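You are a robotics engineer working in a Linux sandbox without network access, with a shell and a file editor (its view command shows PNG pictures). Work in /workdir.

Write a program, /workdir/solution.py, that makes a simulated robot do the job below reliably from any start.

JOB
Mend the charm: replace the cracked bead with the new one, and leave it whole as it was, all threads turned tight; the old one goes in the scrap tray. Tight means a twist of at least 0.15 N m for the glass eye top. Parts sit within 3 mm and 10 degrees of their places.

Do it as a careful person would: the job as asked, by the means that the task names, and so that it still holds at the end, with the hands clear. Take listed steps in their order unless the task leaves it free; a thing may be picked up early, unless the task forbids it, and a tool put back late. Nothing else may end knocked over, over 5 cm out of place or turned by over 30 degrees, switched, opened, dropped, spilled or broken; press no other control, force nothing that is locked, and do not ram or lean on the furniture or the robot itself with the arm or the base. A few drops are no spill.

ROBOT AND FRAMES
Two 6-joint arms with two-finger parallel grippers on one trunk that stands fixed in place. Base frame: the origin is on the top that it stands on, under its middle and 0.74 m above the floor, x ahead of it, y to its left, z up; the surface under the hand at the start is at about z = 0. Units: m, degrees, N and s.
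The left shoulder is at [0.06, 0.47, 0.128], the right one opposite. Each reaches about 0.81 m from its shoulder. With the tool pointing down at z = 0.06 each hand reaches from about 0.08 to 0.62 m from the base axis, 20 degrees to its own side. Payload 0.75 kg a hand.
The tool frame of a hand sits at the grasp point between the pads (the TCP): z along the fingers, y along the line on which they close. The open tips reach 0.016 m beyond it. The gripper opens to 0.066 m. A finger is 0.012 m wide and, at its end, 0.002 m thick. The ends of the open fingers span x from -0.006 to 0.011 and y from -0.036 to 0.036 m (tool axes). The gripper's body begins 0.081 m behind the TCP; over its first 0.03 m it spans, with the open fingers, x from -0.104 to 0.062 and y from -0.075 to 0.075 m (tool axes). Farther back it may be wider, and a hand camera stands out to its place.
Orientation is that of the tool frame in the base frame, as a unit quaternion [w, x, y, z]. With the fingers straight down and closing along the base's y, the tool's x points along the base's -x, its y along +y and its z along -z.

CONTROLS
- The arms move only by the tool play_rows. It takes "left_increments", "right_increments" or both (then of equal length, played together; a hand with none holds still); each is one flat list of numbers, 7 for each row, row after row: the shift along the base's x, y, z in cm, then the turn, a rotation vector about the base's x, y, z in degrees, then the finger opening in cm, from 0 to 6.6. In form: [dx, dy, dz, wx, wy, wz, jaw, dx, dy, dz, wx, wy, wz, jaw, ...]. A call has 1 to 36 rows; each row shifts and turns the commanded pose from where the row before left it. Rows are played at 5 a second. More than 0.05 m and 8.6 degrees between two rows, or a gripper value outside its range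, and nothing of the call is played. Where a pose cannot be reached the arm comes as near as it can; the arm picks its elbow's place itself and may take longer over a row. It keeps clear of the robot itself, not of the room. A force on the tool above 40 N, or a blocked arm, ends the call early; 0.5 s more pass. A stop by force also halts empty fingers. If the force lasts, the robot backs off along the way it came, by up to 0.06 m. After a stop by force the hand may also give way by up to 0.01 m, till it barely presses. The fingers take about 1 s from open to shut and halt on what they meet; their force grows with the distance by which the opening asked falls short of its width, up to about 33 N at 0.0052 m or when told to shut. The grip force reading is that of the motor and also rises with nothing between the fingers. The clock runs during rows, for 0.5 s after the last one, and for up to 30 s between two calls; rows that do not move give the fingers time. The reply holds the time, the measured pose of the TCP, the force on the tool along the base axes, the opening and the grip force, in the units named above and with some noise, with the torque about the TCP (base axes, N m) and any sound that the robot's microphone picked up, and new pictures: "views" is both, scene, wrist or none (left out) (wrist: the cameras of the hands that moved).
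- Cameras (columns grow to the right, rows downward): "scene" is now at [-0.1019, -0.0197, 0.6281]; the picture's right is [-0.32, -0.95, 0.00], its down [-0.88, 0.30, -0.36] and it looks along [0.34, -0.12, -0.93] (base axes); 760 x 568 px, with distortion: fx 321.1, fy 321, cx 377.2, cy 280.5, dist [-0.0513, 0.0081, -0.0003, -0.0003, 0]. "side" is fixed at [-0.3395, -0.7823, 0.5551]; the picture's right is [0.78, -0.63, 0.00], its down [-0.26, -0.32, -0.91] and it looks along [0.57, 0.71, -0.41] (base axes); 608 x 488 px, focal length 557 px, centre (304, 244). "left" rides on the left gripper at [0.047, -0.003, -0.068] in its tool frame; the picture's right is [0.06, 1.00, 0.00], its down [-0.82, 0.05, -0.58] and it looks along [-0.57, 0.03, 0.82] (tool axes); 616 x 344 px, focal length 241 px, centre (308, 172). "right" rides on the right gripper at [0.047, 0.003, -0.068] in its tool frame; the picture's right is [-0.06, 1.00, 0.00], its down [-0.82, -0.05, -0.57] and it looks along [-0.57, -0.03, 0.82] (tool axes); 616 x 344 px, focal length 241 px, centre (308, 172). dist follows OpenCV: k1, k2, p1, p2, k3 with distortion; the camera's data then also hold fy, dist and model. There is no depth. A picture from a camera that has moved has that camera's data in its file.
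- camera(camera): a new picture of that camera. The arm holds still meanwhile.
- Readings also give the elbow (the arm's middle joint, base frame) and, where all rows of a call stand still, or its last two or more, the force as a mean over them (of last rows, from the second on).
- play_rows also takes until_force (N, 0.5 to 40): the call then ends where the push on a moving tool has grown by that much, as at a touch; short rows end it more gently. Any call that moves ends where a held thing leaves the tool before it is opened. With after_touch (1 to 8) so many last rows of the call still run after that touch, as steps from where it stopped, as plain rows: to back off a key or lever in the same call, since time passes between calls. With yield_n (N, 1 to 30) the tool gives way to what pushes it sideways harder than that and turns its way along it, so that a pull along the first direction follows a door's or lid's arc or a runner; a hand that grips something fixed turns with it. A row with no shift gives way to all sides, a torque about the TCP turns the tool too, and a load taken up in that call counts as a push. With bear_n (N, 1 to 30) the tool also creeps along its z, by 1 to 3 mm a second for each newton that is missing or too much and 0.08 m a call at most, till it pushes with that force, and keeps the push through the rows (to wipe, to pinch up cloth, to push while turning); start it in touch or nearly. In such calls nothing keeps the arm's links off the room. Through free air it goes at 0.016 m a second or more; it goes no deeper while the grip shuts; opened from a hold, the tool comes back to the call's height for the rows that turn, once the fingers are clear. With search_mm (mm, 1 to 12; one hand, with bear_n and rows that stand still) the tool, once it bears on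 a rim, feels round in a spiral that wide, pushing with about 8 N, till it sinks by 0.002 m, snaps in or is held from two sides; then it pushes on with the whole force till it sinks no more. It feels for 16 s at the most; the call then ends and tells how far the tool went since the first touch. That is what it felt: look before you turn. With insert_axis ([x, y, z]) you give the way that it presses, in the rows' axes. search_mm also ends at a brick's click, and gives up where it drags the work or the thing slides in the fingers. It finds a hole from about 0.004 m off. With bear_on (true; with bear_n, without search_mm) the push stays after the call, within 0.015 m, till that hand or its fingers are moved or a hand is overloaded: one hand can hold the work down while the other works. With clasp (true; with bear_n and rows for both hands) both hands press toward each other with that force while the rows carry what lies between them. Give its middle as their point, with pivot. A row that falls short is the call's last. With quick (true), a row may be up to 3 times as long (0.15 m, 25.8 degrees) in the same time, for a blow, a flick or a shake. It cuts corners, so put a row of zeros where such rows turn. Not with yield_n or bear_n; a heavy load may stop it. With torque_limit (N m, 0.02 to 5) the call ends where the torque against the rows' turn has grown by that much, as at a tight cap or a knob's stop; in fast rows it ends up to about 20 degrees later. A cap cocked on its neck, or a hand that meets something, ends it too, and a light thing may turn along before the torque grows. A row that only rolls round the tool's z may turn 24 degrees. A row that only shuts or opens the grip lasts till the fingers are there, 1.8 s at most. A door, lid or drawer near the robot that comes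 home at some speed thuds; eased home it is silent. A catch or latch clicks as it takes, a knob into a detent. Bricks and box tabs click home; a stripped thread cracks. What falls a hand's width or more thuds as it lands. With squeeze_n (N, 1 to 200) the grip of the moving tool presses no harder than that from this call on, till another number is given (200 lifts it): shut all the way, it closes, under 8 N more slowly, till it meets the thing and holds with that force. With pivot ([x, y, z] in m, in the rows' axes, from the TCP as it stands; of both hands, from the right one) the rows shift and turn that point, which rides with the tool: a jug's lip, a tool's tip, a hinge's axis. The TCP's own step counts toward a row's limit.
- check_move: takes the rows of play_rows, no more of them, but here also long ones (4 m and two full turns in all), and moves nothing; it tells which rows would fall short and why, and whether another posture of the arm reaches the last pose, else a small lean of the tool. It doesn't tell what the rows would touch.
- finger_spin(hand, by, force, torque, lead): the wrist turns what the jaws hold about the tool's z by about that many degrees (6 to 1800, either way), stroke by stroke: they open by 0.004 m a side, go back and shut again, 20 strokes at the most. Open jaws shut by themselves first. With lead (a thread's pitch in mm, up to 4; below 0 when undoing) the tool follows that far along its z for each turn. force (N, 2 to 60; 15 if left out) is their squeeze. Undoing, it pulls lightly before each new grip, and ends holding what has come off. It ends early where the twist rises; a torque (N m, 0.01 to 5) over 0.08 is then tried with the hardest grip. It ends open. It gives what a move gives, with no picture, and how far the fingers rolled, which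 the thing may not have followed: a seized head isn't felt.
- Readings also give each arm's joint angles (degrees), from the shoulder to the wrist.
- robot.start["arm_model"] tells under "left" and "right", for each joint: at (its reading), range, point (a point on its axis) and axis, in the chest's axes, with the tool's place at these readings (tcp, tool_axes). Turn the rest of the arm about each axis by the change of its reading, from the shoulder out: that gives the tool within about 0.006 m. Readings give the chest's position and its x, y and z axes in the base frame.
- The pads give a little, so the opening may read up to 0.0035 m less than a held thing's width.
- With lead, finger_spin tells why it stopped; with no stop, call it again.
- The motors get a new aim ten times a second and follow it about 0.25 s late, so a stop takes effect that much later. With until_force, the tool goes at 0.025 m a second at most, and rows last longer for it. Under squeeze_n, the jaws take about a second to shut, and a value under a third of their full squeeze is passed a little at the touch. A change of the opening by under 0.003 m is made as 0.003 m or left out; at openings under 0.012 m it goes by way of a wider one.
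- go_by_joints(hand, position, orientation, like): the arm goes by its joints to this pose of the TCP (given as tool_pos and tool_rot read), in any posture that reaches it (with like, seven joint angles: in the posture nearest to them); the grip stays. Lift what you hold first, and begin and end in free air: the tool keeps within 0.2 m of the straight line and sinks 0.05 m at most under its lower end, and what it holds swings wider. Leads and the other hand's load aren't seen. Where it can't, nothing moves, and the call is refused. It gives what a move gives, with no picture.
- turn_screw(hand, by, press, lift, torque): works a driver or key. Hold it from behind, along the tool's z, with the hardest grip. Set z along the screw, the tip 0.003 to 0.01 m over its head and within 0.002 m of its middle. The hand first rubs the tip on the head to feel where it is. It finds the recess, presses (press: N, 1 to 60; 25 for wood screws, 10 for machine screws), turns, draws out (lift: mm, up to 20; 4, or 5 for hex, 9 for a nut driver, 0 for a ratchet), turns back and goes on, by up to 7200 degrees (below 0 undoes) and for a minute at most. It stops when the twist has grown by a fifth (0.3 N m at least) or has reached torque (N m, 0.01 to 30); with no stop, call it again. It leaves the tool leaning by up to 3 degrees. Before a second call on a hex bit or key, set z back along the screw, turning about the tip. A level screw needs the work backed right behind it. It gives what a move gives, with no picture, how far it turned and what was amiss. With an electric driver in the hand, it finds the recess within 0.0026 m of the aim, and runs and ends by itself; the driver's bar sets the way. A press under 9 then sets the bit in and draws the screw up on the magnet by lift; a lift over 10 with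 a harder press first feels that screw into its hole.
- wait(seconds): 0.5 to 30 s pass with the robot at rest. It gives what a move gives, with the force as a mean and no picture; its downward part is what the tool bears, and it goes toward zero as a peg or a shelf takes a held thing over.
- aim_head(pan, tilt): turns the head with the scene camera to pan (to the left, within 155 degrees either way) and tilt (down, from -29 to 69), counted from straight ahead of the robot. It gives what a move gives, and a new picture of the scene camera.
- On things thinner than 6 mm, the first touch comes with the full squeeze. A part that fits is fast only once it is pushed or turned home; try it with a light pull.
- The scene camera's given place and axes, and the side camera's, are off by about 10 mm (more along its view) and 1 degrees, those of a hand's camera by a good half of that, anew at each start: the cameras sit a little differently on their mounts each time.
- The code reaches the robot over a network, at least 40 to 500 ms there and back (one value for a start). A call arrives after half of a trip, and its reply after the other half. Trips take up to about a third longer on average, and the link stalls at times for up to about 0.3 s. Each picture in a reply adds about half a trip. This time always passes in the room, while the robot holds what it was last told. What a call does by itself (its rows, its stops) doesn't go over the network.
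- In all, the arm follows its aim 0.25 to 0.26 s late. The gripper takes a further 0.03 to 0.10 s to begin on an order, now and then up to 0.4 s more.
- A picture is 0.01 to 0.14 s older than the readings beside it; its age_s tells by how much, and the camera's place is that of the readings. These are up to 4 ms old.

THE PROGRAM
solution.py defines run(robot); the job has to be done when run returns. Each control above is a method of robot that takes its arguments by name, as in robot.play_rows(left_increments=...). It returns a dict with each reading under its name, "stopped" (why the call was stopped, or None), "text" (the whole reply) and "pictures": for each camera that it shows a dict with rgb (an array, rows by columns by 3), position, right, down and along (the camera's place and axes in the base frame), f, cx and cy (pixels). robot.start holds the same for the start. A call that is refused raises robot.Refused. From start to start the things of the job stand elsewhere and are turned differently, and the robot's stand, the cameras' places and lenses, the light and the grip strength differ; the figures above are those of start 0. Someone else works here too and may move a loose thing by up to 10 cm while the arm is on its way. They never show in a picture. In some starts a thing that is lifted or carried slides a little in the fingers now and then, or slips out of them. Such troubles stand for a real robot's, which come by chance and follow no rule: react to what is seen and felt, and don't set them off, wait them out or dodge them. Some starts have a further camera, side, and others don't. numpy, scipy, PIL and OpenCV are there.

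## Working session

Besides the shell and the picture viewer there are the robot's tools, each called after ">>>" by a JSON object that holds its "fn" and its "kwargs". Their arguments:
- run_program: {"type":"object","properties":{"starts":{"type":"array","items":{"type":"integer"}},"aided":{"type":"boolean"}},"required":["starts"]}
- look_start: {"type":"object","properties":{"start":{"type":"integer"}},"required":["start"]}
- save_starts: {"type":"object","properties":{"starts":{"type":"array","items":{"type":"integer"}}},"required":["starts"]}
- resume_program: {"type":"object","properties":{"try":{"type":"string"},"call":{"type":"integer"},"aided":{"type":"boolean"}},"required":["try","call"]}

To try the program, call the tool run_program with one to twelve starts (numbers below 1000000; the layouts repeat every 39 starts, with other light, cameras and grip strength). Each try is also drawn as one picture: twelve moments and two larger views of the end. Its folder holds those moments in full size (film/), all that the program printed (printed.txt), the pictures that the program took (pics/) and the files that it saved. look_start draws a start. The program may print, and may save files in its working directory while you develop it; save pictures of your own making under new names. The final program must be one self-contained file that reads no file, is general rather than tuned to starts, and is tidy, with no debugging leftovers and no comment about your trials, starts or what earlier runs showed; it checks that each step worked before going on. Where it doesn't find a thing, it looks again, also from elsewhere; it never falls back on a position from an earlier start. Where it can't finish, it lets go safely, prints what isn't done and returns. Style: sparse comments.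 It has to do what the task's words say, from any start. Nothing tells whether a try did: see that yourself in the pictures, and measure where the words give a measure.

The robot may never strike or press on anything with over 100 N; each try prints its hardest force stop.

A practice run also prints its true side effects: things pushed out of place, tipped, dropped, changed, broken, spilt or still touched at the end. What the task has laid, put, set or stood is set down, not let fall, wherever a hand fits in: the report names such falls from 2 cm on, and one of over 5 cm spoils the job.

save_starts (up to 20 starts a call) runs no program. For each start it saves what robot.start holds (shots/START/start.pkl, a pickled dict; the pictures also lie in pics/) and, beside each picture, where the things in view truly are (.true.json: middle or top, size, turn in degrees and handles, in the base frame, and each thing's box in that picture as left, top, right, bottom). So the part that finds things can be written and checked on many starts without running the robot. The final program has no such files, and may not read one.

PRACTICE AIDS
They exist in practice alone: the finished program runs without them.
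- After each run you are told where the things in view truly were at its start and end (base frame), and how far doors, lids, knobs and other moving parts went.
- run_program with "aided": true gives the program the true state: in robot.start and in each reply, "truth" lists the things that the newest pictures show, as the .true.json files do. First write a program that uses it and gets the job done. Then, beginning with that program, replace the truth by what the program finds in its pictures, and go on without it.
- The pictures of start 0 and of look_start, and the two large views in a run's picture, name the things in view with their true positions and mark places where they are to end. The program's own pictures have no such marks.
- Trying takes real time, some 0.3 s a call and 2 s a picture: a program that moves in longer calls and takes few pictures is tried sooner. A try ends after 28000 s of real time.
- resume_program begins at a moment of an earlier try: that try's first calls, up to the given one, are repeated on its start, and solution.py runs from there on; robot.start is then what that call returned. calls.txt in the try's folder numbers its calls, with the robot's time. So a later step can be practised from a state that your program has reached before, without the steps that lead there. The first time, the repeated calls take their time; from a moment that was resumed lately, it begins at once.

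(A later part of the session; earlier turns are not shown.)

```bash
cd /workdir; cat dev/p1_arm.py dev/p2_vision.py
```

```text
"""Mends the glass eye charm: swaps the cracked bead for the new one."""
import cv2
import numpy as np
from scipy.optimize import least_squares
from scipy.sparse.csgraph import dijkstra
from scipy.spatial import ConvexHull
from scipy.spatial.transform import Rotation

MM = 0.001
DEG = np.pi / 180
UP = np.array([0.0, 0.0, 1.0])
OPEN = 0.066


class Trouble(Exception):
    """A step did not work out; it may be tried again."""


# ---------------------------------------------------------------- geometry

def norm(v):
    return np.linalg.norm(v, axis=-1)


def unit(v):
    return v / np.maximum(norm(v), 1e-12)[..., None]


def turn(vector):
    return Rotation.from_rotvec(vector).as_matrix()


def turn_vector(matrix):
    return Rotation.from_matrix(matrix).as_rotvec()


def turn_y(angle):
    return turn(np.multiply.outer(angle, [0.0, 1.0, 0.0]))


def turn_z(angle):
    return turn(np.multiply.outer(angle, UP))


def angle_between(a, b):
    return np.arccos(np.clip(np.sum(unit(a) * unit(b), -1), -1, 1))


def align(a, b):
    """The shortest rotation that takes direction a to direction b."""
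    return turn(unit(np.cross(a, b)) * angle_between(a, b)[..., None])


def heading(angle):
    return np.stack([np.cos(angle), np.sin(angle), 0 * angle], -1)


def downward(yaw, lean=0.0, toward=None):
    """Tool pointing down, its camera looking along yaw, its tips leant toward a heading."""
    toward = yaw if toward is None else toward
    axis = heading(np.asarray(toward, float) - np.pi / 2)
    return turn(axis * np.asarray(lean, float)[..., None]) @ turn_z(yaw) @ np.diag([-1.0, 1.0, -1.0])


class Pose:
    def __init__(self, p, R=None):
        self.p = np.array(p, float)
        self.R = np.eye(3) if R is None else np.array(R, float)

    def __matmul__(self, other):
        return Pose(self.p + self.R @ other.p, self.R @ other.R)

    def __call__(self, points):
        return np.asarray(points) @ self.R.T + self.p

    def inverse(self):
        return Pose(-self.p @ self.R, self.R.T)

    def shifted(self, shift):
        return Pose(self.p + shift, self.R)

    @property
    def axis(self):
        return self.R[:, 2]


# ---------------------------------------------------------------- arms

class Arm:
    """One arm. Joint angles are in radians, and mirrored for the left arm."""

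    LOW = np.array([-30, -98, 27, -130, 14, -170]) * DEG
    HIGH = np.array([170, 66, 168, 130, 121, 170]) * DEG
    PLAY = np.array([0.14, 0.68, 0.32, 0.2, 0.3, 0.18]) * DEG
    STIFFNESS = np.array([265, 227])

    def __init__(self, robot, side):
        self.robot, self.side = robot, side
        model = robot.start["arm_model"][side]
        points = np.array(model["point"]) + [0, 0, robot.start["chest position"][2]]
        self.hand = np.sign(model["axis"][0][2])
        self.low, self.high = self.LOW.copy(), self.HIGH.copy()
        if self.hand < 0:
            self.low[0], self.high[0] = -self.HIGH[0], -self.LOW[0]
        self.shoulder = points[1]
        upper = points[3] - points[1]
        wrist_to_tcp = np.array(model["tcp"]) - model["point"][5]
        self.lengths = norm(upper), norm(points[5] - points[3]), norm(wrist_to_tcp)
        forward = heading(model["at"][0] * DEG * self.hand)
        self.crook = np.arctan2(upper @ forward, upper[2]) - model["at"][1] * DEG
        self.offset = np.zeros(6)
        self.bias = np.zeros(6)
        self.take(robot.start)
        self.command, self.aim = self.read.copy(), self.read.copy()
        self.rows_played, self.stopped = np.inf, ""
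        self.way = np.zeros(6)
        self.jaw = self.gape = OPEN
        self.held = self.hold = self.taken = None
        self.regrip = False
        self.home = Pose([0.28, self.shoulder[1], 0.33], downward(0.0))
        picture = robot.start["pictures"][side]
        axes = np.array([picture["right"], picture["down"], picture["along"]]).T
        camera = Pose(picture["position"], Rotation.from_matrix(axes).as_matrix())
        self.camera = self.pose.inverse() @ camera

    def links(self, q):
        """Elbow, wrist, TCP and tool axes for one or many postures."""
        q = np.moveaxis(q, -1, 0)
        forward = heading(q[0])
        joints, place = [], self.shoulder
        for length, slope in zip(self.lengths, (q[1] + self.crook, q[1] + q[2])):
            place = place + length * (forward * np.sin(slope)[..., None] + UP * np.cos(slope)[..., None])
            joints.append(place)
        R = turn_z(q[0]) @ turn_y(q[1] + q[2]) @ turn_z(q[3]) @ turn_y(q[4]) @ turn_z(q[5])
        return joints[0], joints[1], place + self.lengths[2] * R[..., 2], R

    def forward(self, q):
        return Pose(*self.links(q)[2:])

    def solve(self, p, R):
        """Postures for one or many tool poses; out of reach, the arm is stretched."""
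        a, b, c = self.lengths
        x, y, z = np.moveaxis(p - c * R[..., 2] - self.shoulder, -1, 0)
        waist = (np.arctan2(y, x) * self.hand + np.pi / 2) % (2 * np.pi) - np.pi / 2
        waist = waist * self.hand
        bend = np.arccos(np.clip((x * x + y * y + z * z - a * a - b * b) / (2 * a * b), -1, 1))
        upper = np.arctan2(np.hypot(x, y), z) - np.arctan2(b * np.sin(bend), a + b * np.cos(bend))
        W = np.swapaxes(turn_z(waist) @ turn_y(upper + bend), -1, -2) @ R
        return np.stack([waist, upper - self.crook, bend + self.crook,
                         np.arctan2(W[..., 1, 2], W[..., 0, 2]),
                         np.arccos(np.clip(W[..., 2, 2], -1, 1)),
                         np.arctan2(W[..., 2, 1], -W[..., 2, 0])], -1)

    def slack(self, q):
        """How far the postures are from the nearest joint limit."""
        return np.minimum(q - self.low, self.high - q).min(-1)

    def bearing(self, p):
        return np.arctan2(p[..., 1] - self.shoulder[1], p[..., 0] - self.shoulder[0])

    def distance(self, p):
        return norm((p - self.shoulder)[..., :2])

    def take(self, reply):
        w, x, y, z = reply[self.side + "_tool_rot"]
        R = Rotation.from_quat([x, y, z, w]).as_matrix()
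        self.read = self.solve(np.array(reply[self.side + "_tool_pos"]), R)
        self.opening = reply[self.side + "_opening"]
        self.force = np.array(reply[self.side + "_contact_force"])
        self.torque = np.array(reply[self.side + "_ft_torque"])
        self.reply = reply

    @property
    def q(self):
        return self.read + self.offset

    @property
    def pose(self):
        return self.forward(self.q)

    def rows(self, commands):
        _, _, p, R = self.links(np.vstack([self.command, commands]))
        turns = turn_vector(R[1:] @ np.swapaxes(R[:-1], 1, 2)) / DEG
        rows = np.c_[np.diff(p, axis=0) * 100, turns, np.full(len(turns), self.jaw * 100)]
        return {self.side + "_increments": rows.ravel().tolist()}

    def play(self, commands, **options):
        """Plays joint commands as rows; False if they were cut short."""
        for first in range(0, len(commands), 36):
            part = commands[first:first + 36]
            self.take(self.robot.play_rows(**self.rows(part), **options))
            self.command = part[-1].copy()
            self.rows_played += len(part)
            self.stopped = self.reply["stopped"] or "out of reach" * ("out of reach" in self.reply["text"])
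            if self.stopped:
                note("stop", self.stopped[:100])
                self.command, self.aim, self.rows_played = self.read - self.bias, self.read.copy(), np.inf
                self.way[:] = 0
                if self.held:
                    self.take(self.robot.wait(seconds=1.5))
            self.check_grip()
            if self.stopped:
                return False
        return True

    def take_hold(self, part, pose):
        self.held, self.hold, self.taken, self.regrip = part, self.pose.inverse() @ pose, self.pose.R, False
        part.where = "hand"

    def check_grip(self):
        if self.held and self.opening < 0.005:
            part, self.held = self.held, None
            part.lose(self.pose.p)
            raise Trouble(f"the {part.name} has slipped out of the fingers")

    def get_in_step(self):
        """Rows are relative, so now and then, in free air, the commanded pose is set to a known one."""
        if self.rows_played > 300:
            pose = self.forward(self.command)
            x, y, z, w = Rotation.from_matrix(pose.R).as_quat()
            self.take(self.robot.go_by_joints(hand=self.side, position=pose.p.tolist(), orientation=[w, x, y, z],
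                                              like=self.reply[self.side + "_joint angles"]))
            self.rows_played = self.bias[0] = 0
            self.check_grip()

    def follow(self, path, onward=False, **options):
        """Follows true postures, leading each joint by its friction; onward, it continues the last path."""
        at, command, commands = self.aim if onward else self.read.copy(), self.command.copy(), []
        moved = np.zeros(6, bool)
        for q in np.atleast_2d(path) - self.offset:
            step = np.abs(q - at) > 0.07 * DEG
            self.way[step] = np.sign(q - at)[step]
            at[step] = q[step]
            command[step] = (q - self.bias + self.way * self.PLAY)[step]
            moved |= step
            commands.append(command.copy())
        self.aim = at
        done = self.play(np.array(commands), **options)
        if done and not onward:
            self.bias[moved] += 0.7 * (self.read - at)[moved]
        return done

    def line(self, start, end, step=0.01):
        """Postures along the straight way between two tool poses."""
        twist = turn_vector(end.R @ start.R.T)
        count = int(max(norm(end.p - start.p) / step, norm(twist) / (5 * DEG))) + 1
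        t = np.arange(1, count + 1)[:, None] / count
        return self.solve(start.p + t * (end.p - start.p), turn(t * twist) @ start.R)

    def slide(self, end, step=0.01, **options):
        path = self.line(self.pose, end, step)
        if self.slack(path).min() < -4 * DEG or np.abs(np.diff(path, axis=0, prepend=[self.q])).max() > 0.6:
            raise Trouble("the way is out of reach")
        return self.follow(path, **options)

    def withdraw(self, shift):
        """Shifts the hand as far as the arm can."""
        path = self.line(self.pose, self.pose.shifted(shift), 5 * MM)
        able = np.logical_and.accumulate(self.slack(path) > min(self.slack(self.q), 0) - 1 * DEG)
        if able.any():
            self.follow(path[able])

    def sweep(self, q):
        """Moves all joints evenly to a posture."""
        _, _, p, R = self.links(np.linspace(self.q, q, 21))
        turns = norm(turn_vector(R[1:] @ np.swapaxes(R[:-1], 1, 2)))
        count = int(20 * max(norm(np.diff(p, axis=0)).max() / 0.03, turns.max() / (6.5 * DEG))) + 1
        return self.follow(np.linspace(self.q, q, count + 1)[1:])

    def arrive(self, end):
        """Comes to a pose and looks. Each joint runs as it does on the way down, so that friction acts alike."""
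        q, below = self.solve(np.array([end.p, end.p - 0.01 * UP]), end.R)
        before = q - np.where(below < q - 1e-4, -0.5, 0.5) * DEG
        self.aim = self.read.copy()
        self.follow([*self.line(self.pose, self.forward(before)), before, (before + q) / 2, q], onward=True)
        view = self.look()
        note("   arrive", ((self.read - self.aim) / DEG * 100).astype(int), (self.bias / DEG * 100).astype(int))
        self.bias += 0.7 * (self.read - self.aim)
        return view

    def lower(self, height, free, step=2 * MM, force=5):
        """Goes on straight down, by steps from the free height on; False where it meets something."""
        last = self.forward(self.aim + self.offset)
        start, end = (Pose(np.r_[last.p[:2], min(z, last.p[2])], last.R) for z in (free, height))
        if free < last.p[2] and not self.follow(self.line(last, start, 5 * MM), onward=True):
            return False
        least = self.force[2]
        for q in self.line(start, end, step):
            if not self.follow(q, onward=True) or self.force[2] > max(least, -1) + force:
                return False
            least = min(least, self.force[2])
        return True

    def settle(self, end, within=0.5 * MM, tries=5):
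        for _ in range(tries):
            miss = (end.p - self.pose.p) * [1, 1, 0.4]
            if norm(miss) < within and norm(turn_vector(end.R.T @ self.pose.R)) < 1 * DEG:
                break
            self.slide(end)

    def bear(self, force):
        """Presses straight down from where the hand stands; 0 takes the load off."""
        elbow, _, tcp, _ = self.links(self.read)
        levers = (tcp - [self.shoulder, elbow]) @ heading(self.read[0])
        command = self.command.copy()
        command[1:3] = (self.read - self.bias + self.PLAY * np.sign(force))[1:3] + force * levers / self.STIFFNESS
        self.play(np.linspace(self.command, command, 3)[1:])

    def roll_to(self, angle, step=23 * DEG, **options):
        count = int(abs(angle - self.q[5]) / step) + 1
        path = np.tile(self.command, (count, 1))
        path[:, 5] = np.linspace(self.command[5], angle - self.offset[5], count + 1)[1:]
        return self.play(path, **options)

    def set_jaw(self, width, **options):
        self.jaw, self.gape = width, width or self.gape
        self.play(self.command[None], **options)

    def picture(self):
        """Takes a picture, with the waist's motor eased so that it does not creep."""
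        self.play(np.r_[self.read[0], self.command[1:]][None], views="wrist")
        return self.reply["pictures"][self.side]

    def look(self):
        picture = self.picture()
        return self.view(picture, self.q, self.opening)

    def view(self, picture, q, opening):
        view = Overview(picture, self.forward(q) @ self.camera)
        view.tool = self.forward(q)
        for side in (-1, 1):
            for piece in FINGER:
                view.cover(view.tool((piece + [0, opening / 2, 0]) * [1, side, 1]))
        return view


# ---------------------------------------------------------------- shapes

def lathe(profile):
    """Points of a turned body; the profile is (height, radius) in mm."""
    ring = heading(np.arange(72) * 5 * DEG)
    return np.vstack([radius * ring + height * UP for height, radius in profile]) * MM


def ball(radius, height):
    angles = np.linspace(-1, 1, 19) * np.arcsin(height / 2 / radius)
    return lathe(zip(radius * np.sin(angles), radius * np.cos(angles)))


def drum(radius, height, bevel):
    half = height / 2
    return lathe([(-half, radius - bevel), (bevel - half, radius), (half - bevel, radius), (half, radius - bevel)])


def circle(radius, z=0.0):
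    return heading(np.arange(12) * 30 * DEG) * radius + z * UP


def raised(pieces, height):
    return [(colour, points + height * UP) for colour, points in pieces]


# Convex pieces of a finger at y > 0, with the jaws shut.
TIP = np.array([[12.2, 8.24, 0], [9.4, 0, 15.8], [-1.0, 0, 15.8], [-9.9, 2.35, -10]]) * MM
FINGER = [np.array(piece) * MM for piece in (
< truncated lines 366-491 >
... np.all((pixels >= border) & (pixels < np.array(self.hidden.shape[::-1]) - border - 1), -1)

    def sample(self, layer, pixels):
        pixels = np.asarray(pixels, np.float32)
        return cv2.remap(layer, pixels[..., 0], pixels[..., 1], cv2.INTER_LINEAR, borderMode=cv2.BORDER_REPLICATE)

    @property
    def colours(self):
        if self._colours is None:
            self._colours = sort_colours(self.image)
        return self._colours

    def edges(self, pixels, normals, reach):
        """Distance along each normal to the clearest edge, and its contrast."""
        steps = np.arange(-reach - 1.5, reach + 1.51, 0.5)
        lines = pixels[:, None] + steps[:, None] * normals[:, None]
        along = normals[:, None, ::-1] * [-1, 1]
        shades = sum(self.sample(self.image, lines + k * along) for k in (-1, 0, 1)) / 3
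        slope, steps = norm(shades[:, 2:] - shades[:, :-2]), steps[1:-1]
        best = (slope * np.exp(-0.5 * (steps / reach) ** 2))[:, 2:-2].argmax(1) + 2
        near = np.take_along_axis(slope, best[:, None] + np.arange(-2, 3), 1)
        weight = np.maximum(near - 0.4 * near[:, 2:3], 0) + 1e-6
        return steps[best] + weight @ np.arange(-1, 1.1, 0.5) / weight.sum(1), near[:, 2]

    def outline(self, points, spacing):
        """Points on a convex body's outline, with their outward normals in the picture."""
        pixels = self.project(points)
        order = cv2.convexHull(pixels.astype(np.float32), returnPoints=False)[:, 0]
        after = np.roll(order, -1)
        sides = pixels[after] - pixels[order]
        ends = np.r_[0, np.cumsum(norm(sides))]
        marks = np.arange(0, ends[-1], max(min(spacing, ends[-1] / 24), ends[-1] / 300))
        k = np.searchsorted(ends, marks, "right") - 1
        share = ((marks - ends[k]) / norm(sides)[k])[:, None]
        normals = unit(sides[k])[:, ::-1] * [1, -1]
        return points[order[k]] * (1 - share) + points[after[k]] * share, normals

    def front_to_back(self, pieces, pose):
        """The pieces in their order of sight; a print counts where it faces the camera."""
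        eye = pose.inverse()(self.pose.p)
        gaps = [abs(np.clip(eye[2], points[:, 2].min(), points[:, 2].max()) - eye[2]) if colour != "print"
                else -1 if angle_between(eye - points.mean(0), points.mean(0)) < 75 * DEG else np.inf
                for colour, points in pieces]
        return [(pieces[i][0], pose(pieces[i][1])) for i in np.argsort(gaps, kind="stable") if gaps[i] < np.inf]

    def contour(self, pieces, pose):
        """The visible outline of a stack of convex pieces."""
        hidden, found = self.hidden.copy(), []
        for colour, points in self.front_to_back(pieces, pose):
            spots, normals = self.outline(points, 3)
            pixels = self.project(spots)
            seen = self.inside(pixels) & (colour != "unknown")
            seen[seen] = hidden[tuple(np.round(pixels[seen]).astype(int).T[::-1])] == 0
            found.append(np.c_[spots, normals][seen])
            self.paint(hidden, points, rim=1)
        found = np.vstack(found)
        return found[:, :3], found[:, 3:]

    def regions(self, pieces, pose):
        """The visible area of each colour of the body, and the whole of it."""
        labels = np.zeros_like(self.hidden)
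        names = sorted({colour for colour, _ in pieces})
        for colour, points in self.front_to_back(pieces, pose)[::-1]:
            self.paint(labels, points, names.index(colour) + 1)
        return {name: (labels == k + 1) & (self.hidden == 0) for k, name in enumerate(names)}, labels > 0

    def likeness(self, pieces, pose):
        """For each visible colour of the body, the share of its area that has that colour."""
        regions, _ = self.regions(pieces, pose)
        return {name: float(self.colours[name][area].mean()) for name, area in regions.items()
                if name in self.colours and area.sum() > 25}

    def evidence(self, part, pose):
        """How clearly the part stands out from what is round it, from 0 to 1."""
        regions, whole = self.regions(part.details, pose)
        area = regions[part.colour]
        around = (cv2.dilate(whole.astype(np.uint8), np.ones((11, 11))) > whole) & (self.hidden == 0)
        if area.sum() < 25 or not around.any():
            return 0.0
        contrast = self.colours[part.colour][area].mean() - self.colours[part.colour][around].mean()
        if part.pale and regions["bore"].sum() > 5:
            light = self.image.max(2)
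            return 0.5 * contrast + 0.5 * ramp(np.median(light[regions["bore"]]) / np.median(light[area]), 0.85, 0.6)
        return min(contrast * (2 if part.flat else 1), 1)

    def shift_onto(self, pieces, pose, reach):
        """Shifts the body across the picture to where its colours are."""
        regions, whole = self.regions(pieces, pose)
        if not whole.any():
            return pose
        x, y, w, h = cv2.boundingRect(cv2.dilate(whole.astype(np.uint8), np.ones((11, 11))))
        score = np.zeros((2 * reach + 1, 2 * reach + 1))
        for name, area in regions.items():
            if name in self.colours and area.sum() > 10:
                area = area.astype(np.float32)
                pattern = (area - cv2.dilate(area, np.ones((9, 9))) * ~whole) / np.sqrt(area.sum())
                field = np.pad(self.colours[name], reach)[y:y + h + 2 * reach, x:x + w + 2 * reach]
                score += cv2.matchTemplate(field, pattern[y:y + h, x:x + w].astype(np.float32), cv2.TM_CCORR)
        score -= 0.02 * np.abs(score).max() * norm(np.moveaxis(np.indices(score.shape), 0, -1) / reach - 1) + 1e-9
        shift = np.array(np.unravel_index(score.argmax(), score.shape))[::-1] - reach
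        middle = pose(np.mean([points.mean(0) for _, points in pieces], 0))
        depth = (middle - self.pose.p) @ self.pose.axis
        return pose.shifted(self.pose.R[:, :2] @ (shift / self.focal) * depth)

    def fit(self, pieces, pose, spread=(0.01, 0.01, 0.01, 0.1, 0.1, 1e-4), reaches=(6, 4, 3, 2, 2), prior=None):
        """Fits the body's outline to the picture's edges. Gives the pose and the share that fits.

        spread is how far the pose may be from prior: shifts along the base's axes, turns about its own."""
        prior, share = prior or pose, 0.0
        for reach in reaches:
            spots, normals = self.contour(pieces, pose)
            if len(spots) < 12:
                return pose, 0.0
            misses, contrast = self.edges(self.project(spots), normals, reach)
            local = self.pose.inverse()(spots)
            pull = np.c_[normals, -np.sum(normals * local[:, :2], 1) / local[:, 2]]
            pull = pull * self.focal[0] / local[:, 2:] @ self.pose.R.T
            slope = np.c_[pull, np.cross(spots - pose.p, pull) @ pose.R]
            stiffness = 1 / np.square(spread)
            back = np.r_[prior.p - pose.p, turn_vector(pose.R.T @ prior.R)]
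            step = np.zeros(6)
            for k in range(6):
                scale = 0.2 * reach * (2 if k < 2 else 1)
                weight = np.clip(contrast / 25, 0, 1) / (1 + ((misses - slope @ step) / scale) ** 2)
                step = np.linalg.solve(slope.T * weight @ slope + np.diag(stiffness),
                                       slope.T @ (weight * misses) + stiffness * back)
            pose = Pose(pose.p + step[:3], pose.R @ turn(step[3:]))
            share = np.mean((np.abs(misses - slope @ step) < 0.8) & (contrast > 8))
        return pose, share

    def best_fit(self, pieces, poses, reach, spread):
        """Fits the body from each of several poses and gives the best result."""
        fits = [self.fit(pieces, self.shift_onto(pieces, pose, reach) if reach else pose, spread) for pose in poses]
        return max(fits, key=lambda fit: fit[1])

    def turns(self, place):
        """The likeliest poses of the top, whose disc shows at this place."""
        R = Rotation.random(3000, 1).as_matrix()
        ring = heading(np.arange(-45, 226, 22.5) * DEG)[:, [0, 2, 1]]
        marks = [("blue", ring * 0.0185, 1), ("blue", ring * 0.028, -1), ("blue", ring * 0.008, -0.3),
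                 ("brass", np.outer([-0.027, -0.031, -0.035], UP), 0.6)]
        score = sum(weight * self.sample(self.colours[name], self.project(place + points @ np.swapaxes(R, 1, 2))).mean(1)
                    for name, points, weight in marks)
        return [Pose(place, R[k]) for k in np.argsort(-score)[:12]]

    def spots(self, part, height):
        """Where at this height there are patches like the part, the likeliest first."""
        layer, light, found, places = self.colours[part.colour], self.image.max(2), [], []
        for level in (0.2, 0.4, 0.6, 0.8):
            mask = cv2.morphologyEx((layer > level).astype(np.uint8), cv2.MORPH_CLOSE, np.ones((7, 7) if part.flat else (3, 3)))
            _, _, stats, middles = cv2.connectedComponentsWithStats(mask * (self.hidden == 0))
            spots = self.at_height(middles[1:], height)
            radius = part.width / 2 * self.focal[0] / ((spots - self.pose.p) @ self.pose.axis)
            area = np.pi * radius ** 2 * (0.35 if part.flat else 1)
            odd = np.abs(np.log(stats[1:, 4] / area)) + np.abs(np.log(stats[1:, 2:4].max(1) / (2 * radius)))
            for k in np.flatnonzero(odd < 1.8):
                core, inner, outer = (middles[k + 1] + circle(far * radius[k])[None, :, :2] for far in (0.15, 0.55, 1.6))
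                doubt = odd[k] + 2 * (self.sample(layer, outer).mean() - self.sample(layer, inner).mean())
                doubt -= self.sample(self.colours["table"], outer).mean()
                if part.pale:
                    doubt += 2 * ramp(self.sample(light, core).min() / (np.median(self.sample(light, inner)) + 1), 0.7, 0.9)
                found.append((doubt, spots[k]))
        for doubt, spot in sorted(found, key=lambda item: item[0]):
            if doubt < 0.3 and all(norm(spot - place) > part.width / 2 for place in places):
                places.append(spot)
                note("   spot", part.name, spot / MM, doubt)
        return places

    def bore(self, centre):
        """The direction from a teal bead's centre to the mouth of its bore, if that shows."""
        across = np.mgrid[-0.94:0.95:0.02, -0.94:0.95:0.02].reshape(2, -1).T
        across = across[norm(across) < 0.94]
        ways = np.c_[across, np.sqrt(1 - norm(across) ** 2)] @ align(UP, unit(self.pose.p - centre)).T
        axes = np.swapaxes(align(UP, ways), 1, 2)
        inner, outer = (self.project(centre + circle(radius * MM, MOUTH) @ axes) for radius in (2.5, 3.8))
        green = np.log(self.image[..., 1] + 10)
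        drops = np.minimum(self.sample(green, outer) - self.sample(green, inner), 0.6)
        drops *= self.sample(self.hidden, inner) == 0
        score = np.sort(drops, 1)[:, :9].mean(1)
        if score.max() < 0.3:
            return None
        near = angle_between(ways, ways[score.argmax()]) < 8 * DEG
        return unit((np.maximum(score - 0.7 * score.max(), 0) * near) @ ways)

    def cracks(self, centre):
        """The share of a teal bead's face that dark lines take up."""
        face, bore = np.zeros_like(self.hidden), self.bore(centre)
        self.paint(face, ball(14, 27.9) + centre)
        if bore is not None:
            self.paint(face, circle(0.006, MOUTH) @ align(UP, bore).T + centre, 0)
        face = (face > 0) & (self.hidden == 0)
        green = self.image[..., 1].astype(np.uint8)
        dark = green < 0.6 * cv2.medianBlur(green, int(np.sqrt(face.sum()) / 12) * 4 + 7)
        return dark[face].sum() / max(face.sum(), 1)


def ramp(value, low, high):
    return np.clip((value - low) / (high - low), 0, 1).astype(np.float32)


def sort_colours(image):
    """Maps, from 0 to 1, of where each colour is. The pale ones are told by comparison with the table."""
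    smooth = cv2.GaussianBlur(image, (0, 0), 0.8) / 255
    hue, tint, light = np.moveaxis(cv2.cvtColor(smooth, cv2.COLOR_RGB2HSV), -1, 0)

    def band(middle, width, least):
        return ((np.abs((hue - middle + 180) % 360 - 180) < width) & (tint > least) & (light > 0.1)).astype(np.float32)

    beige = (band(45, 22, 0.07) > 0) & (tint < 0.42) & (light > 0.3)
    relative = smooth / np.median(smooth[beige] if beige.sum() > 500 else smooth.reshape(-1, 3), 0) + 0.02
    red, green, blue = np.moveaxis(relative, -1, 0)
    pale = ramp(red, 0.55, 0.7) * (tint < 0.3)
    return {"violet": band(285, 28, 0.28), "teal": band(170, 24, 0.25), "blue": band(230, 18, 0.45),
            "orange": band(14, 12, 0.58) * ramp(green / blue, 1.06, 1.16), "brass": band(40, 12, 0.55),
            "red": ramp(red / green, 1.4, 1.7),
            "foot": ramp(red, 0.7, 0.55) * (tint < 0.4) * (light > 0.12), "dark": ramp(red, 0.62, 0.45),
            "paper": ramp(blue / red, 1.03, 1.1) * pale, "white": ramp(blue / red, 1.02, 1.22) * pale,
            "wood": ramp((red - blue) + 0.5 * (red - 1), 0.05, 0.2) * ramp(green, 0.85, 0.95),
            "table": ((np.abs(red - blue) < 0.14) & (red > 0.65)).astype(np.float32)}


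def fit_camera(camera, picture, opening):
    """Corrects a hand camera's pose in the tool from the edges of the open fingertips."""
    corners = np.array([(TIP + [0, opening / 2, 0]) * [1, side, 1] for side in (-1, 1)])
    spots, ahead = [], []
    for corner, side in zip(corners, (-1, 1)):
        for k, count in enumerate((14, 8, 18)):
            line = np.linspace(corner[k], corner[k + 1], count + 4)[2:-2]
            spots.append(line)
            ahead.append(line + side * (corner[k + 1] - corner[k]) * 0.01)
    spots, ahead = np.vstack(spots), np.vstack(ahead)

    def moved(x):
        view.pose = Pose(camera.p + x[:3], turn(x[3:]) @ camera.R)
        pixels = view.project(spots)
        return pixels, unit(view.project(ahead) - pixels)[:, ::-1] * [-1, 1]

    view = View(picture)
    grey = cv2.GaussianBlur(view.image.max(2), (0, 0), 1.2)
    shifts = np.mgrid[-40:41, -40:41].reshape(2, -1).T[:, None]
    best = (-1, None)
    for nearer in np.arange(-20, 21, 2.5) * MM:
        pixels, normals = moved(np.r_[camera.axis * nearer, 0, 0, 0])
        outer, inner = (view.sample(grey, pixels + shifts + k * normals) for k in (2.5, -2.5))
        score = np.clip((outer - inner) / (outer + inner + 20), -0.3, 0.3).mean(1)
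        depth = view.pose.inverse()(spots)[:, 2].mean()
        if score.max() > best[0]:
            best = score.max(), view.pose.p - camera.p - camera.R[:, :2] @ (shifts[score.argmax(), 0] / view.focal) * depth
    x = np.r_[best[1], 0, 0, 0]
    for reach in (4, 2, 2):
        pixels, normals = moved(x)
        found = pixels + normals * view.edges(pixels, normals, reach)[0][:, None]

        def misfit(x):
            return np.r_[np.sum((moved(x)[0] - found) * normals, 1) / 0.3, x[:3] / 0.01, x[3:] / 0.003]

        x = least_squares(misfit, x, loss="cauchy", x_scale=0.003).x
    share = np.mean(np.abs(misfit(x)[:-6]) < 2.5)
    return view.pose, share
```

```bash
cd /workdir; sed -n 328,340p dev/p1_arm.py; sed -n 1,160p dev/p2_vision.py
```

```text
    def view(self, picture, q, opening):
        view = Overview(picture, self.forward(q) @ self.camera)
        view.tool = self.forward(q)
        for side in (-1, 1):
            for piece in FINGER:
                view.cover(view.tool((piece + [0, opening / 2, 0]) * [1, side, 1]))
        return view


# ---------------------------------------------------------------- shapes

def lathe(profile):
    """Points of a turned body; the profile is (height, radius) in mm."""
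    ring = heading(np.arange(72) * 5 * DEG)
    return np.vstack([radius * ring + height * UP for height, radius in profile]) * MM


def ball(radius, height):
    angles = np.linspace(-1, 1, 19) * np.arcsin(height / 2 / radius)
    return lathe(zip(radius * np.sin(angles), radius * np.cos(angles)))


def drum(radius, height, bevel):
    half = height / 2
    return lathe([(-half, radius - bevel), (bevel - half, radius), (half - bevel, radius), (half, radius - bevel)])


def circle(radius, z=0.0):
    return heading(np.arange(12) * 30 * DEG) * radius + z * UP


def raised(pieces, height):
    return [(colour, points + height * UP) for colour, points in pieces]


# Convex pieces of a finger at y > 0, with the jaws shut.
TIP = np.array([[12.2, 8.24, 0], [9.4, 0, 15.8], [-1.0, 0, 15.8], [-9.9, 2.35, -10]]) * MM
FINGER = [np.array(piece) * MM for piece in (
    [[9.4, 0, 15.8], [-1, 0, 15.8], [12.2, 8.5, 0], [15, 19, -16], [14.5, 2.5, -16], [-12, 2.8, -16], [-10, 19, -16]],
    [[15, 19, -16], [14.5, 2.5, -16], [-12, 2.8, -16], [22, 50, -40], [22, 5, -50], [-24, 5, -50], [-20, 50, -50]])]

BASE = [("foot", lathe([(0, 43), (2, 45), (14, 45), (18.5, 39)])),
        ("brass", lathe([(18.5, 15.8), (20.5, 15.8), (28, 9)])),
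        ("violet", ball(17.1, 31) + 43.3 * MM * UP),
        ("brass", drum(11, 12, 2.2) + 65 * MM * UP)]
ROD_RADIUS, ROD_TOP = 2.5, 147
MOUTH = 13.3 * MM
# The spacer's wall has the table's shade, so its caps and its bore are looked for too.
SPACER_DETAILS = [(colour, lathe(profile) * [1, 1, side]) for side in (1, -1) for colour, profile in (
    ("bore", [(4.6, 3.1), (6.1, 0)]), ("white", [(3.6, 12), (6, 9.6)]))] + [("wall", drum(12, 12, 2.4) * [1, 1, 0.99])]
BORES = [("print", lathe([(side * 12.4, 3.0)])) for side in (1, -1)]
EYES = [("print", lathe([(side * height, radius)])[:, [0, 2, 1]]) for side in (1, -1)
        for height, radius in ((6.5, 4.57), (6.33, 9.15), (6.2, 13.7))]


class Part:
    """A loose part. Its frame sits where it is gripped, z along its bore."""

    def __init__(self, name, pieces, seat, width, below, above, depth):
        self.name, self.pieces, self.colour = name, pieces, pieces[-1][0]
        self.seat, self.width, self.below, self.above = seat * MM, width * MM, below * MM, above * MM
        self.round, self.flat, self.pale = (self.colour == colour for colour in ("teal", "blue", "white"))
        self.details = {"white": SPACER_DETAILS, "orange": BORES + pieces, "blue": EYES + pieces}.get(self.colour, pieces)
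        self.grip = np.array([0 if self.flat else 3, 0, depth]) * MM
        self.gape = self.width + 0.018
        self.points = np.vstack([points[::3] for _, points in pieces])
        self.where, self.pose, self.last = "rod", None, None

    def lose(self, near):
        self.where, self.pose, self.last = "table", None, near

    def standing(self, place, yaw=0.0):
        return Pose(np.r_[place[:2], self.below], turn_z(yaw))

    def resting(self, place):
        """The upright and the other poses in which it can have come to rest."""
        yaws = np.arange(0, 180, 20) * DEG
        upright = [self.standing(place, yaw) for yaw in (yaws if self.flat else [0])]
        lying = [Pose(np.r_[place[:2], self.width / 2], turn_z(yaw) @ turn([90 * DEG, 0, 0])) for yaw in yaws]
        return upright, [] if self.round else upright + lying

    def extent(self, R, direction):
        """How far the part, turned so, reaches from its middle along a direction."""
        return (np.einsum("...i,...ij->...j", direction, R) @ self.points.T).max(-1)


def make_parts():
    bead = [("teal", ball(16.05, 29))]
    spacer = [("white", drum(12, 12, 2.4))]
    carnelian = [("orange", lathe([(z, 12 - 3.5 * abs(z / 13) ** 2.6) for z in np.linspace(-13, 13, 9)]))]
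    top = [("brass", lathe([(-37, 8.9), (-25, 8.9)])), ("brass", lathe([(-25, 8.9), (-20, 4.6)])),
           ("blue", drum(22, 11.8, 2.7)[:, [0, 2, 1]])]
    return (Part("cracked bead", bead, 85.4, 32, 14.5, 14.5, 8), Part("new bead", bead, 85.4, 32, 14.5, 14.5, 8),
            Part("white spacer", spacer, 106, 24, 6, 6, 12.5), Part("carnelian bead", carnelian, 125, 24, 13, 13, 12),
            Part("glass eye top", top, 175, 44, 37, 22, 8))


# ---------------------------------------------------------------- pictures

class View:
    """A picture with the pose of its camera."""

    def __init__(self, picture, pose=None):
        axes = np.array([picture["right"], picture["down"], picture["along"]]).T
        self.pose = pose or Pose(picture["position"], axes)
        self.image = picture["rgb"].astype(np.float32)
        self.focal = np.array([picture["f"], picture.get("fy", picture["f"])])
        self.centre = np.array([picture["cx"], picture["cy"]]) - 0.5
        self.bulge = picture.get("dist", [0, 0])[:2]
        self.hidden = np.zeros(self.image.shape[:2], np.uint8)
        self._colours = None

    def project(self, points):
        local = (points - self.pose.p) @ self.pose.R
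        flat = local[..., :2] / np.maximum(local[..., 2:], 0.005)
        r2 = np.minimum(np.sum(flat ** 2, -1, keepdims=True), 3)
        return flat * (1 + self.bulge[0] * r2 + self.bulge[1] * r2 ** 2) * self.focal + self.centre

    def ray(self, pixels):
        seen = flat = (np.asarray(pixels, float) - self.centre) / self.focal
        for _ in range(8):
            r2 = np.sum(flat ** 2, -1, keepdims=True)
            flat = seen / (1 + self.bulge[0] * r2 + self.bulge[1] * r2 ** 2)
        return unit(np.concatenate([flat, np.ones_like(flat[..., :1])], -1) @ self.pose.R.T)

    def at_height(self, pixels, height):
        ray = self.ray(pixels)
        return self.pose.p + ray * ((height - self.pose.p[2]) / np.minimum(ray[..., 2:], -0.01))

    def in_front(self, points):
        """The part of a convex body that lies before the camera."""
        depth = (points - self.pose.p) @ self.pose.axis - 0.01
        if depth.min() > 0:
            return points
        points, depth = points[::len(points) // 60 + 1], depth[::len(points) // 60 + 1]
        a, b = np.nonzero((depth[:, None] > 0) & (depth <= 0))
        share = (depth[a] / (depth[a] - depth[b]))[:, None]
        return np.vstack([points[depth > 0], points[a] + share * (points[b] - points[a])])

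    def paint(self, mask, points, value=1, rim=0):
        points = self.in_front(points)
        if not len(points):
            return
        hull = np.round(cv2.convexHull(self.project(points).astype(np.float32)) * 8).astype(np.int32)
        cv2.fillConvexPoly(mask, hull, value, shift=3)
        if rim:
            cv2.polylines(mask, [hull], True, value, 2 * rim + 1, shift=3)

    def hides(self, points, place):
        """Whether a convex body stands between the camera and a place."""
        planes = ConvexHull(points[::len(points) // 200 * 2 + 1]).equations
        sight = np.linspace(self.pose.p, place + 0.03 * unit(self.pose.p - place), 60)
        return np.any((sight @ planes[:, :3].T + planes[:, 3]).max(1) < 0)

    def cover(self, points, spare=None):
        """Leaves a body out of the picture, except where a spared one is in front of it."""
        mask = np.zeros_like(self.hidden)
        self.paint(mask, points, rim=3)
        if spare is not None and mask.any() and not self.hides(points, spare.mean(0)):
            self.paint(mask, spare, 0)
        self.hidden |= mask

    def inside(self, pixels, border=3):
        return np.all((pixels >= border) & (pixels < np.array(self.hidden.shape[::-1]) - border - 1), -1)

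    def sample(self, layer, pixels):
        pixels = np.asarray(pixels, np.float32)
```

```bash
cd /workdir; cat dev/p3_room.py dev/p4_calib.py dev/p5_scene.py dev/p7_run.py; cat dev/conf.json; cat dev/build.sh
```

```text
# ---------------------------------------------------------------- the room

def post(place, radius, height):
    ring = heading(np.arange(8) * 45 * DEG) * radius * 1.06 + place * [1, 1, 0]
    return np.vstack([ring, ring + height * UP])


def block(length, width, height):
    return np.array([[x * length / 2, y * width / 2, z * height] for x in (-1, 1) for y in (-1, 1) for z in (0, 1)])


TRAY = block(0.12, 0.10, 0.026)
BOARD = block(0.19, 0.124, 0.012)
LEAFLET = np.array([[x * 0.21, y, z] for x in (-1, 1) for y, z in ((-0.0965, 0), (0, 0.265), (0.0965, 0))])
PRINTED = LEAFLET * [1, 0.85, 0.85] + 0.04 * UP

# Balls (x, y, z, radius) that fill a finger, and the rest of the hand.
FINGER_BALLS = np.array([[4, 2, 11, 5], [3, 5, 0, 9], [2, 12, -20, 15], [0, 22, -50, 25]]) * MM
HAND_BALLS = np.array([[x, y, -109, 29] for x in (-22, 32) for y in (-50, 0, 50)]
                      + [[-78, 0, -107, 28], [52, 0, -76, 22], [0, 0, -150, 45], [0, 0, -200, 45]]) * MM


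class Room:
    """The things to keep clear of, and ways between them."""

    def __init__(self, arms):
        self.solids = {"table": np.array([[0.0, 0.0, 1.0, 0.0]])}
        origin = np.zeros(3)
        self.put("mast foot", post(origin, 0.052, 0.09))
        self.put("mast", np.vstack([post(origin, 0.03, 0) + end for end in ([0, 0, 0.07], [-0.17, 0, 0.62])]))
        for arm in arms:
            self.put(arm.side + " plate", post(arm.shoulder, 0.105, 0.02))
            self.put(arm.side + " tail", block(0.14, 0.11, 0.08) + arm.shoulder * [1, 1, 0] - [0.14, 0, 0])
            self.put(arm.side + " shoulder", post(arm.shoulder, 0.075, 0.16))

    def put(self, name, points):
        self.solids[name] = np.unique(ConvexHull(points).equations.round(6), axis=0)

    def remove(self, name):
        self.solids.pop(name, None)

    def gap(self, points, skip=()):
        return np.min([(points @ planes[:, :3].T + planes[:, 3]).max(-1)
                       for name, planes in self.solids.items() if name not in skip], 0)

    def clearance(self, arm, q, skip=(), opening=None, load=True):
        """The least distance of hand, forearm and load from the room, for each posture."""
        finger = FINGER_BALLS + [0, (opening or max(arm.opening, 0.01)) / 2, 0, 0]
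        balls = [HAND_BALLS, finger, finger * [1, -1, 1, 1]]
        if arm.held and load:
            balls += [np.r_[arm.hold(z * UP), arm.held.width / 2][None] for z in (0, 0.012 - arm.held.below)]
        balls = np.vstack(balls)
        elbow, wrist, tcp, R = arm.links(np.atleast_2d(q))
        hand = self.gap(tcp[:, None] + balls[:, :3] @ np.swapaxes(R, 1, 2), skip) - balls[:, 3]
        forearm = self.gap(np.linspace(wrist, elbow, 5)[1:4], (arm.side + " shoulder", *skip)) - 0.04
        return np.minimum(hand.min(1), forearm.min(0))

    def route(self, arm, goal, margin):
        """Postures to pass on the way to the goal with this much room to spare, or None."""
        nodes = [arm.q, goal]
        for q in nodes[:2]:
            pose = arm.forward(q)
            bearing, distance = arm.bearing(pose.p), arm.distance(pose.p)
            ways = UP, -pose.axis, UP - 0.4 * heading(bearing)
            nodes += [arm.solve(pose.p + way * far, pose.R) for way in ways for far in (0.03, 0.07, 0.14)]
            for radius, height in [(distance - 0.06, 0.2), (distance - 0.06, 0.28), (0.3, 0.2), (0.25, 0.33), (0.4, 0.33)]:
                place = arm.shoulder * [1, 1, 0] + max(radius, 0.22) * heading(bearing) + height * UP
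                nodes.append(np.r_[arm.solve(place, downward(bearing))[:5], q[5]])
        nodes = np.array(nodes)
        gaps = self.clearance(arm, nodes)
        gaps[:2] -= 0.002 if margin > 0.01 else 0.005
        usable = (gaps > min(margin, *gaps[:2])) & (arm.slack(nodes) > 0)
        usable[:2] = True
        nodes = nodes[usable]
        costs = norm((nodes[:, None] - nodes) * [0.5, 0.5, 0.3, 0.2, 0.2, 0.02]) + 0.05
        checked = set()
        while True:
            lengths, before = dijkstra(costs, indices=0, return_predecessors=True)
            if not np.isfinite(lengths[1]):
                return None
            path = [1]
            while path[0]:
                path.insert(0, before[path[0]])
            legs = [leg for leg in zip(path, path[1:]) if leg not in checked]
            if not legs:
                return nodes[path[1:]]
            for a, b in legs:
                checked.add((a, b))
                way = np.linspace(nodes[a], nodes[b], 40)
                tcp = arm.links(way)[2]
                ends = [gaps[k] + 0.1 * norm(tcp - tcp[-k]) for k in (0, 1) if k in (a, b)]
                if np.any(self.clearance(arm, way) < np.min([np.full(40, margin), *ends], 0)):
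                    costs[a, b] = 0

    def travel(self, arm, goal):
        routes = (self.route(arm, arm.solve(goal.p, goal.R), margin) for margin in (0.02, 0.012, 0.005))
        route = next((route for route in routes if route is not None), None)
        if route is None:
            raise Trouble("there is no free way")
        for q in route:
            if not arm.sweep(q):
                raise Trouble("the arm was stopped on its way")
            arm.get_in_step()


# ---------------------------------------------------------------- calibration

def stack(parts):
    """The pieces of the charm with these parts on its rod."""
    pieces, height = list(BASE), 0.071
    for part in parts:
        pieces += raised(part.pieces, part.seat)
        height = part.seat + part.above
    if height < ROD_TOP * MM:
        pieces.append(("brass", lathe([(height / MM, ROD_RADIUS), (ROD_TOP, ROD_RADIUS)])))
    else:
        pieces[-1] = ("unknown", ball(24.5, 48) + (parts[-1].seat + 2 * MM) * UP)
    return pieces


def fit_joints(arm, mount, sights, guess, doubt):
    """Finds joint offsets and the camera's tilt that make all sights show one upright charm."""
    tips, middle = np.array([0.004, 0, 0.01]), 0.09 * UP
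    reads = np.array([read for read, _ in sights])
    points = np.array([seen(middle) for _, seen in sights])
    axes = np.array([seen.axis for _, seen in sights])

    def camera(x):
        return Pose(tips, turn(x[6:9])) @ Pose(-tips) @ mount

    def misfit(x):
        _, _, p, R = arm.links(reads + x[:6])
        places = p + np.einsum("kij,kj->ki", R, camera(x)(points)) - np.r_[x[9:], 0] - middle
        leans = R @ camera(x).R @ axes[..., None]
        return np.r_[places.ravel() / (0.8 * MM), leans[:, :2].ravel() / (0.4 * DEG),
                     x[:6] / (2 * DEG), x[6:9] / (0.6 * DEG), (x[9:] - guess[:2]) / doubt]

    x = least_squares(misfit, np.r_[arm.offset, np.zeros(3), guess[:2]], loss="soft_l1", x_scale=0.01).x
    arm.offset, arm.camera = x[:6], camera(x)
    return np.r_[x[9:], 0], np.abs(misfit(x)[:5 * len(sights)]).max()


def calibrate(arm, shots, pieces, guess, doubt):
    """Calibrates an arm from pictures of the charm. Gives the charm's place, or None."""
    brightest = dict(shots[0][0], rgb=np.max([picture["rgb"] for picture, _, _ in shots], 0))
    mount, share = fit_camera(arm.camera, brightest, shots[0][2])
    if share < 0.6:
        mount = arm.camera
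    arm.camera, place = mount, guess
    for reach in (40, 6):
        sights = []
        for picture, read, opening in shots:
            view = arm.view(picture, read + arm.offset, opening)
            pose, share = view.fit(pieces, view.shift_onto(pieces, Pose(place), reach), reaches=(8, 6, 4, 3, 2, 2))
            if share > 0.55:
                sights.append((read, view.pose.inverse() @ pose))
        place, worst = fit_joints(arm, mount, sights, guess, doubt) if len(sights) >= 3 else (guess, np.inf)
        note("joints", arm.offset / DEG, place / MM, worst, len(sights))
    if worst < 8:
        return place
    arm.offset, arm.camera = np.zeros(6), mount
    return None


# ---------------------------------------------------------------- the view from the head

def grid(xs, ys, z=0.0):
    return np.array([[x, y, z] for x in xs for y in ys])


def rim(length, width, z, count=7):
    """Points round a rectangle."""
    steps = np.linspace(-0.45, 0.45, count)
    return np.vstack([grid(steps * length, [-width / 2, width / 2], z), grid([-length / 2, length / 2], steps * width, z)])


class Overview(View):
    """A picture of the whole table."""

    def search(self, pattern, places, yaws, step, least=1.0, near=None):
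        """The pose on the table at which the pattern (layer, points, weight) fits best, and its score.

        least is the share of the points that should be in sight; near is a place to prefer."""
        poses = np.array([[*place[:2], yaw] for place in places for yaw in yaws])
        yaw_step = np.ptp(yaws) / len(yaws)
        around = np.mgrid[-1:2, -1:2, -1:2].reshape(3, -1).T * [step, step, yaw_step]
        for level in range(5):
            scores = 0 if near is None else -2 * norm((poses - near)[:, :2])
            axes = np.swapaxes(turn_z(poses[:, 2]), 1, 2)
            for name, points, weight in pattern:
                pixels = self.project(points @ axes + poses[:, None] * [1, 1, 0])
                layer = cv2.GaussianBlur(self.colours[name], (0, 0), max(150 * step / 2 ** level, 0.7))
                column, row = np.moveaxis(np.clip(pixels + 0.5, 0, np.array(layer.shape[::-1]) - 1).astype(int), -1, 0)
                seen = self.inside(pixels) & (self.hidden[row, column] == 0)
                scores = scores + weight * np.sum(layer[row, column] * seen, 1) / np.maximum(seen.sum(1), least * len(points))
            best = poses[np.argsort(-scores)[:30]]
            poses = np.unique((best[:, None] + around / 2 ** (level + 1)).reshape(-1, 3).round(6), axis=0)
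        return Pose(best[0] * [1, 1, 0], turn_z(best[0, 2])), scores.max()

    def work_area(self, step):
        return grid(np.arange(-0.2, 0.42, step), np.arange(-0.42, 0.43, step))

    def leaflet(self):
        def face(points):
            up = points[:, 1] / 0.282 + 0.5
            return np.c_[points[:, 0], 0.0965 * (up - 1), 0.265 * up]

        middle = face(grid(np.linspace(-0.17, 0.17, 5), [-0.1, -0.02, 0.06]))
        self.colours["print"] = cv2.dilate(np.maximum(self.colours["violet"], self.colours["teal"]), np.ones((41, 41)))
        pattern = [("paper", face(rim(0.404, 0.266, 0)), 1), ("paper", face(rim(0.44, 0.302, 0)), -1),
                   ("paper", middle, 0.5), ("print", middle, 0.6),
                   ("dark", face(circle(0.03) + [0.15, -0.08, 0]), 0.3)]
        places = grid(np.arange(-0.6, 0.62, 0.03), np.arange(-0.45, 0.46, 0.03))
        return self.search(pattern, places[norm(places) > 0.25], np.arange(-180, 180, 12) * DEG, 0.03, 0.7)

    def slab(self, colour, corners, near=None):
        length, width, height = np.ptp(corners, axis=0)
        pattern = [(colour, rim(length - 0.012, width - 0.012, height), 1),
                   (colour, rim(length + 0.02, width + 0.02, height), -1)]
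        return self.search(pattern, self.work_area(0.02), np.arange(0, 180, 15) * DEG, 0.02, 0.4, near)

    def charm(self, parts):
        pattern = [("dark", circle(0.035, 0.017), 1), ("dark", circle(0.056, 0.008), -0.7)]
        for colour, height in [("violet", 0.043)] + [(part.colour, part.seat) for part in parts]:
            if colour != "white":
                self.colours[colour + " near"] = cv2.dilate(self.colours[colour], np.ones((9, 9)))
                pattern.append((colour + " near", height * UP[None], 0.4))
        places = self.work_area(0.01)
        in_sight = self.sample(self.hidden, self.project(places)[None])[0] == 0
        pose, score = self.search(pattern, places[in_sight], [0.0], 0.01)
        return pose, score / sum(weight for _, _, weight in pattern if weight > 0)

    def bare(self, places, radius):
        """Whether the table is plain and empty round each place."""
        smooth = cv2.GaussianBlur(self.image, (0, 0), 1.1)
        plain = np.abs(smooth - cv2.GaussianBlur(smooth, (0, 0), 4)).max(2) < 0.04 * smooth.max(2)
        room = cv2.distanceTransform((plain * self.colours["table"]).astype(np.uint8), cv2.DIST_L2, 5)
        pixels = self.project(places)
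        needed = radius * self.focal[0] / ((places - self.pose.p) @ self.pose.axis)
        return self.inside(pixels) & (self.sample(room, pixels[None])[0] > needed)


def run(robot):
    job = Job(robot)
    job.attempt(job.start)
    troubles = 0
    for _ in range(MOST_STEPS):
        troubles += not job.attempt(job.advance)
        if job.checked or troubles > MOST_TROUBLES:
            break
    if job.checked:
        print("The charm is mended, and the cracked bead lies in the scrap tray.")
        return
    for _ in range(4):
        if job.attempt(job.leave):
            break
    print(f"Not done: {job.undone()}.")
{"troubles": 6, "steps": 14, "state": "/workdir/runs/023_start39/state_388.pkl", "exec": "/workdir/dev/x_drop.py", "at": [0.27, 0.13, 0.14], "lean": 15, "yaw": 30}
#!/bin/bash
cd /workdir/dev; cat "$@" > ../solution.py; cd ..; python3 -c "import solution"
```

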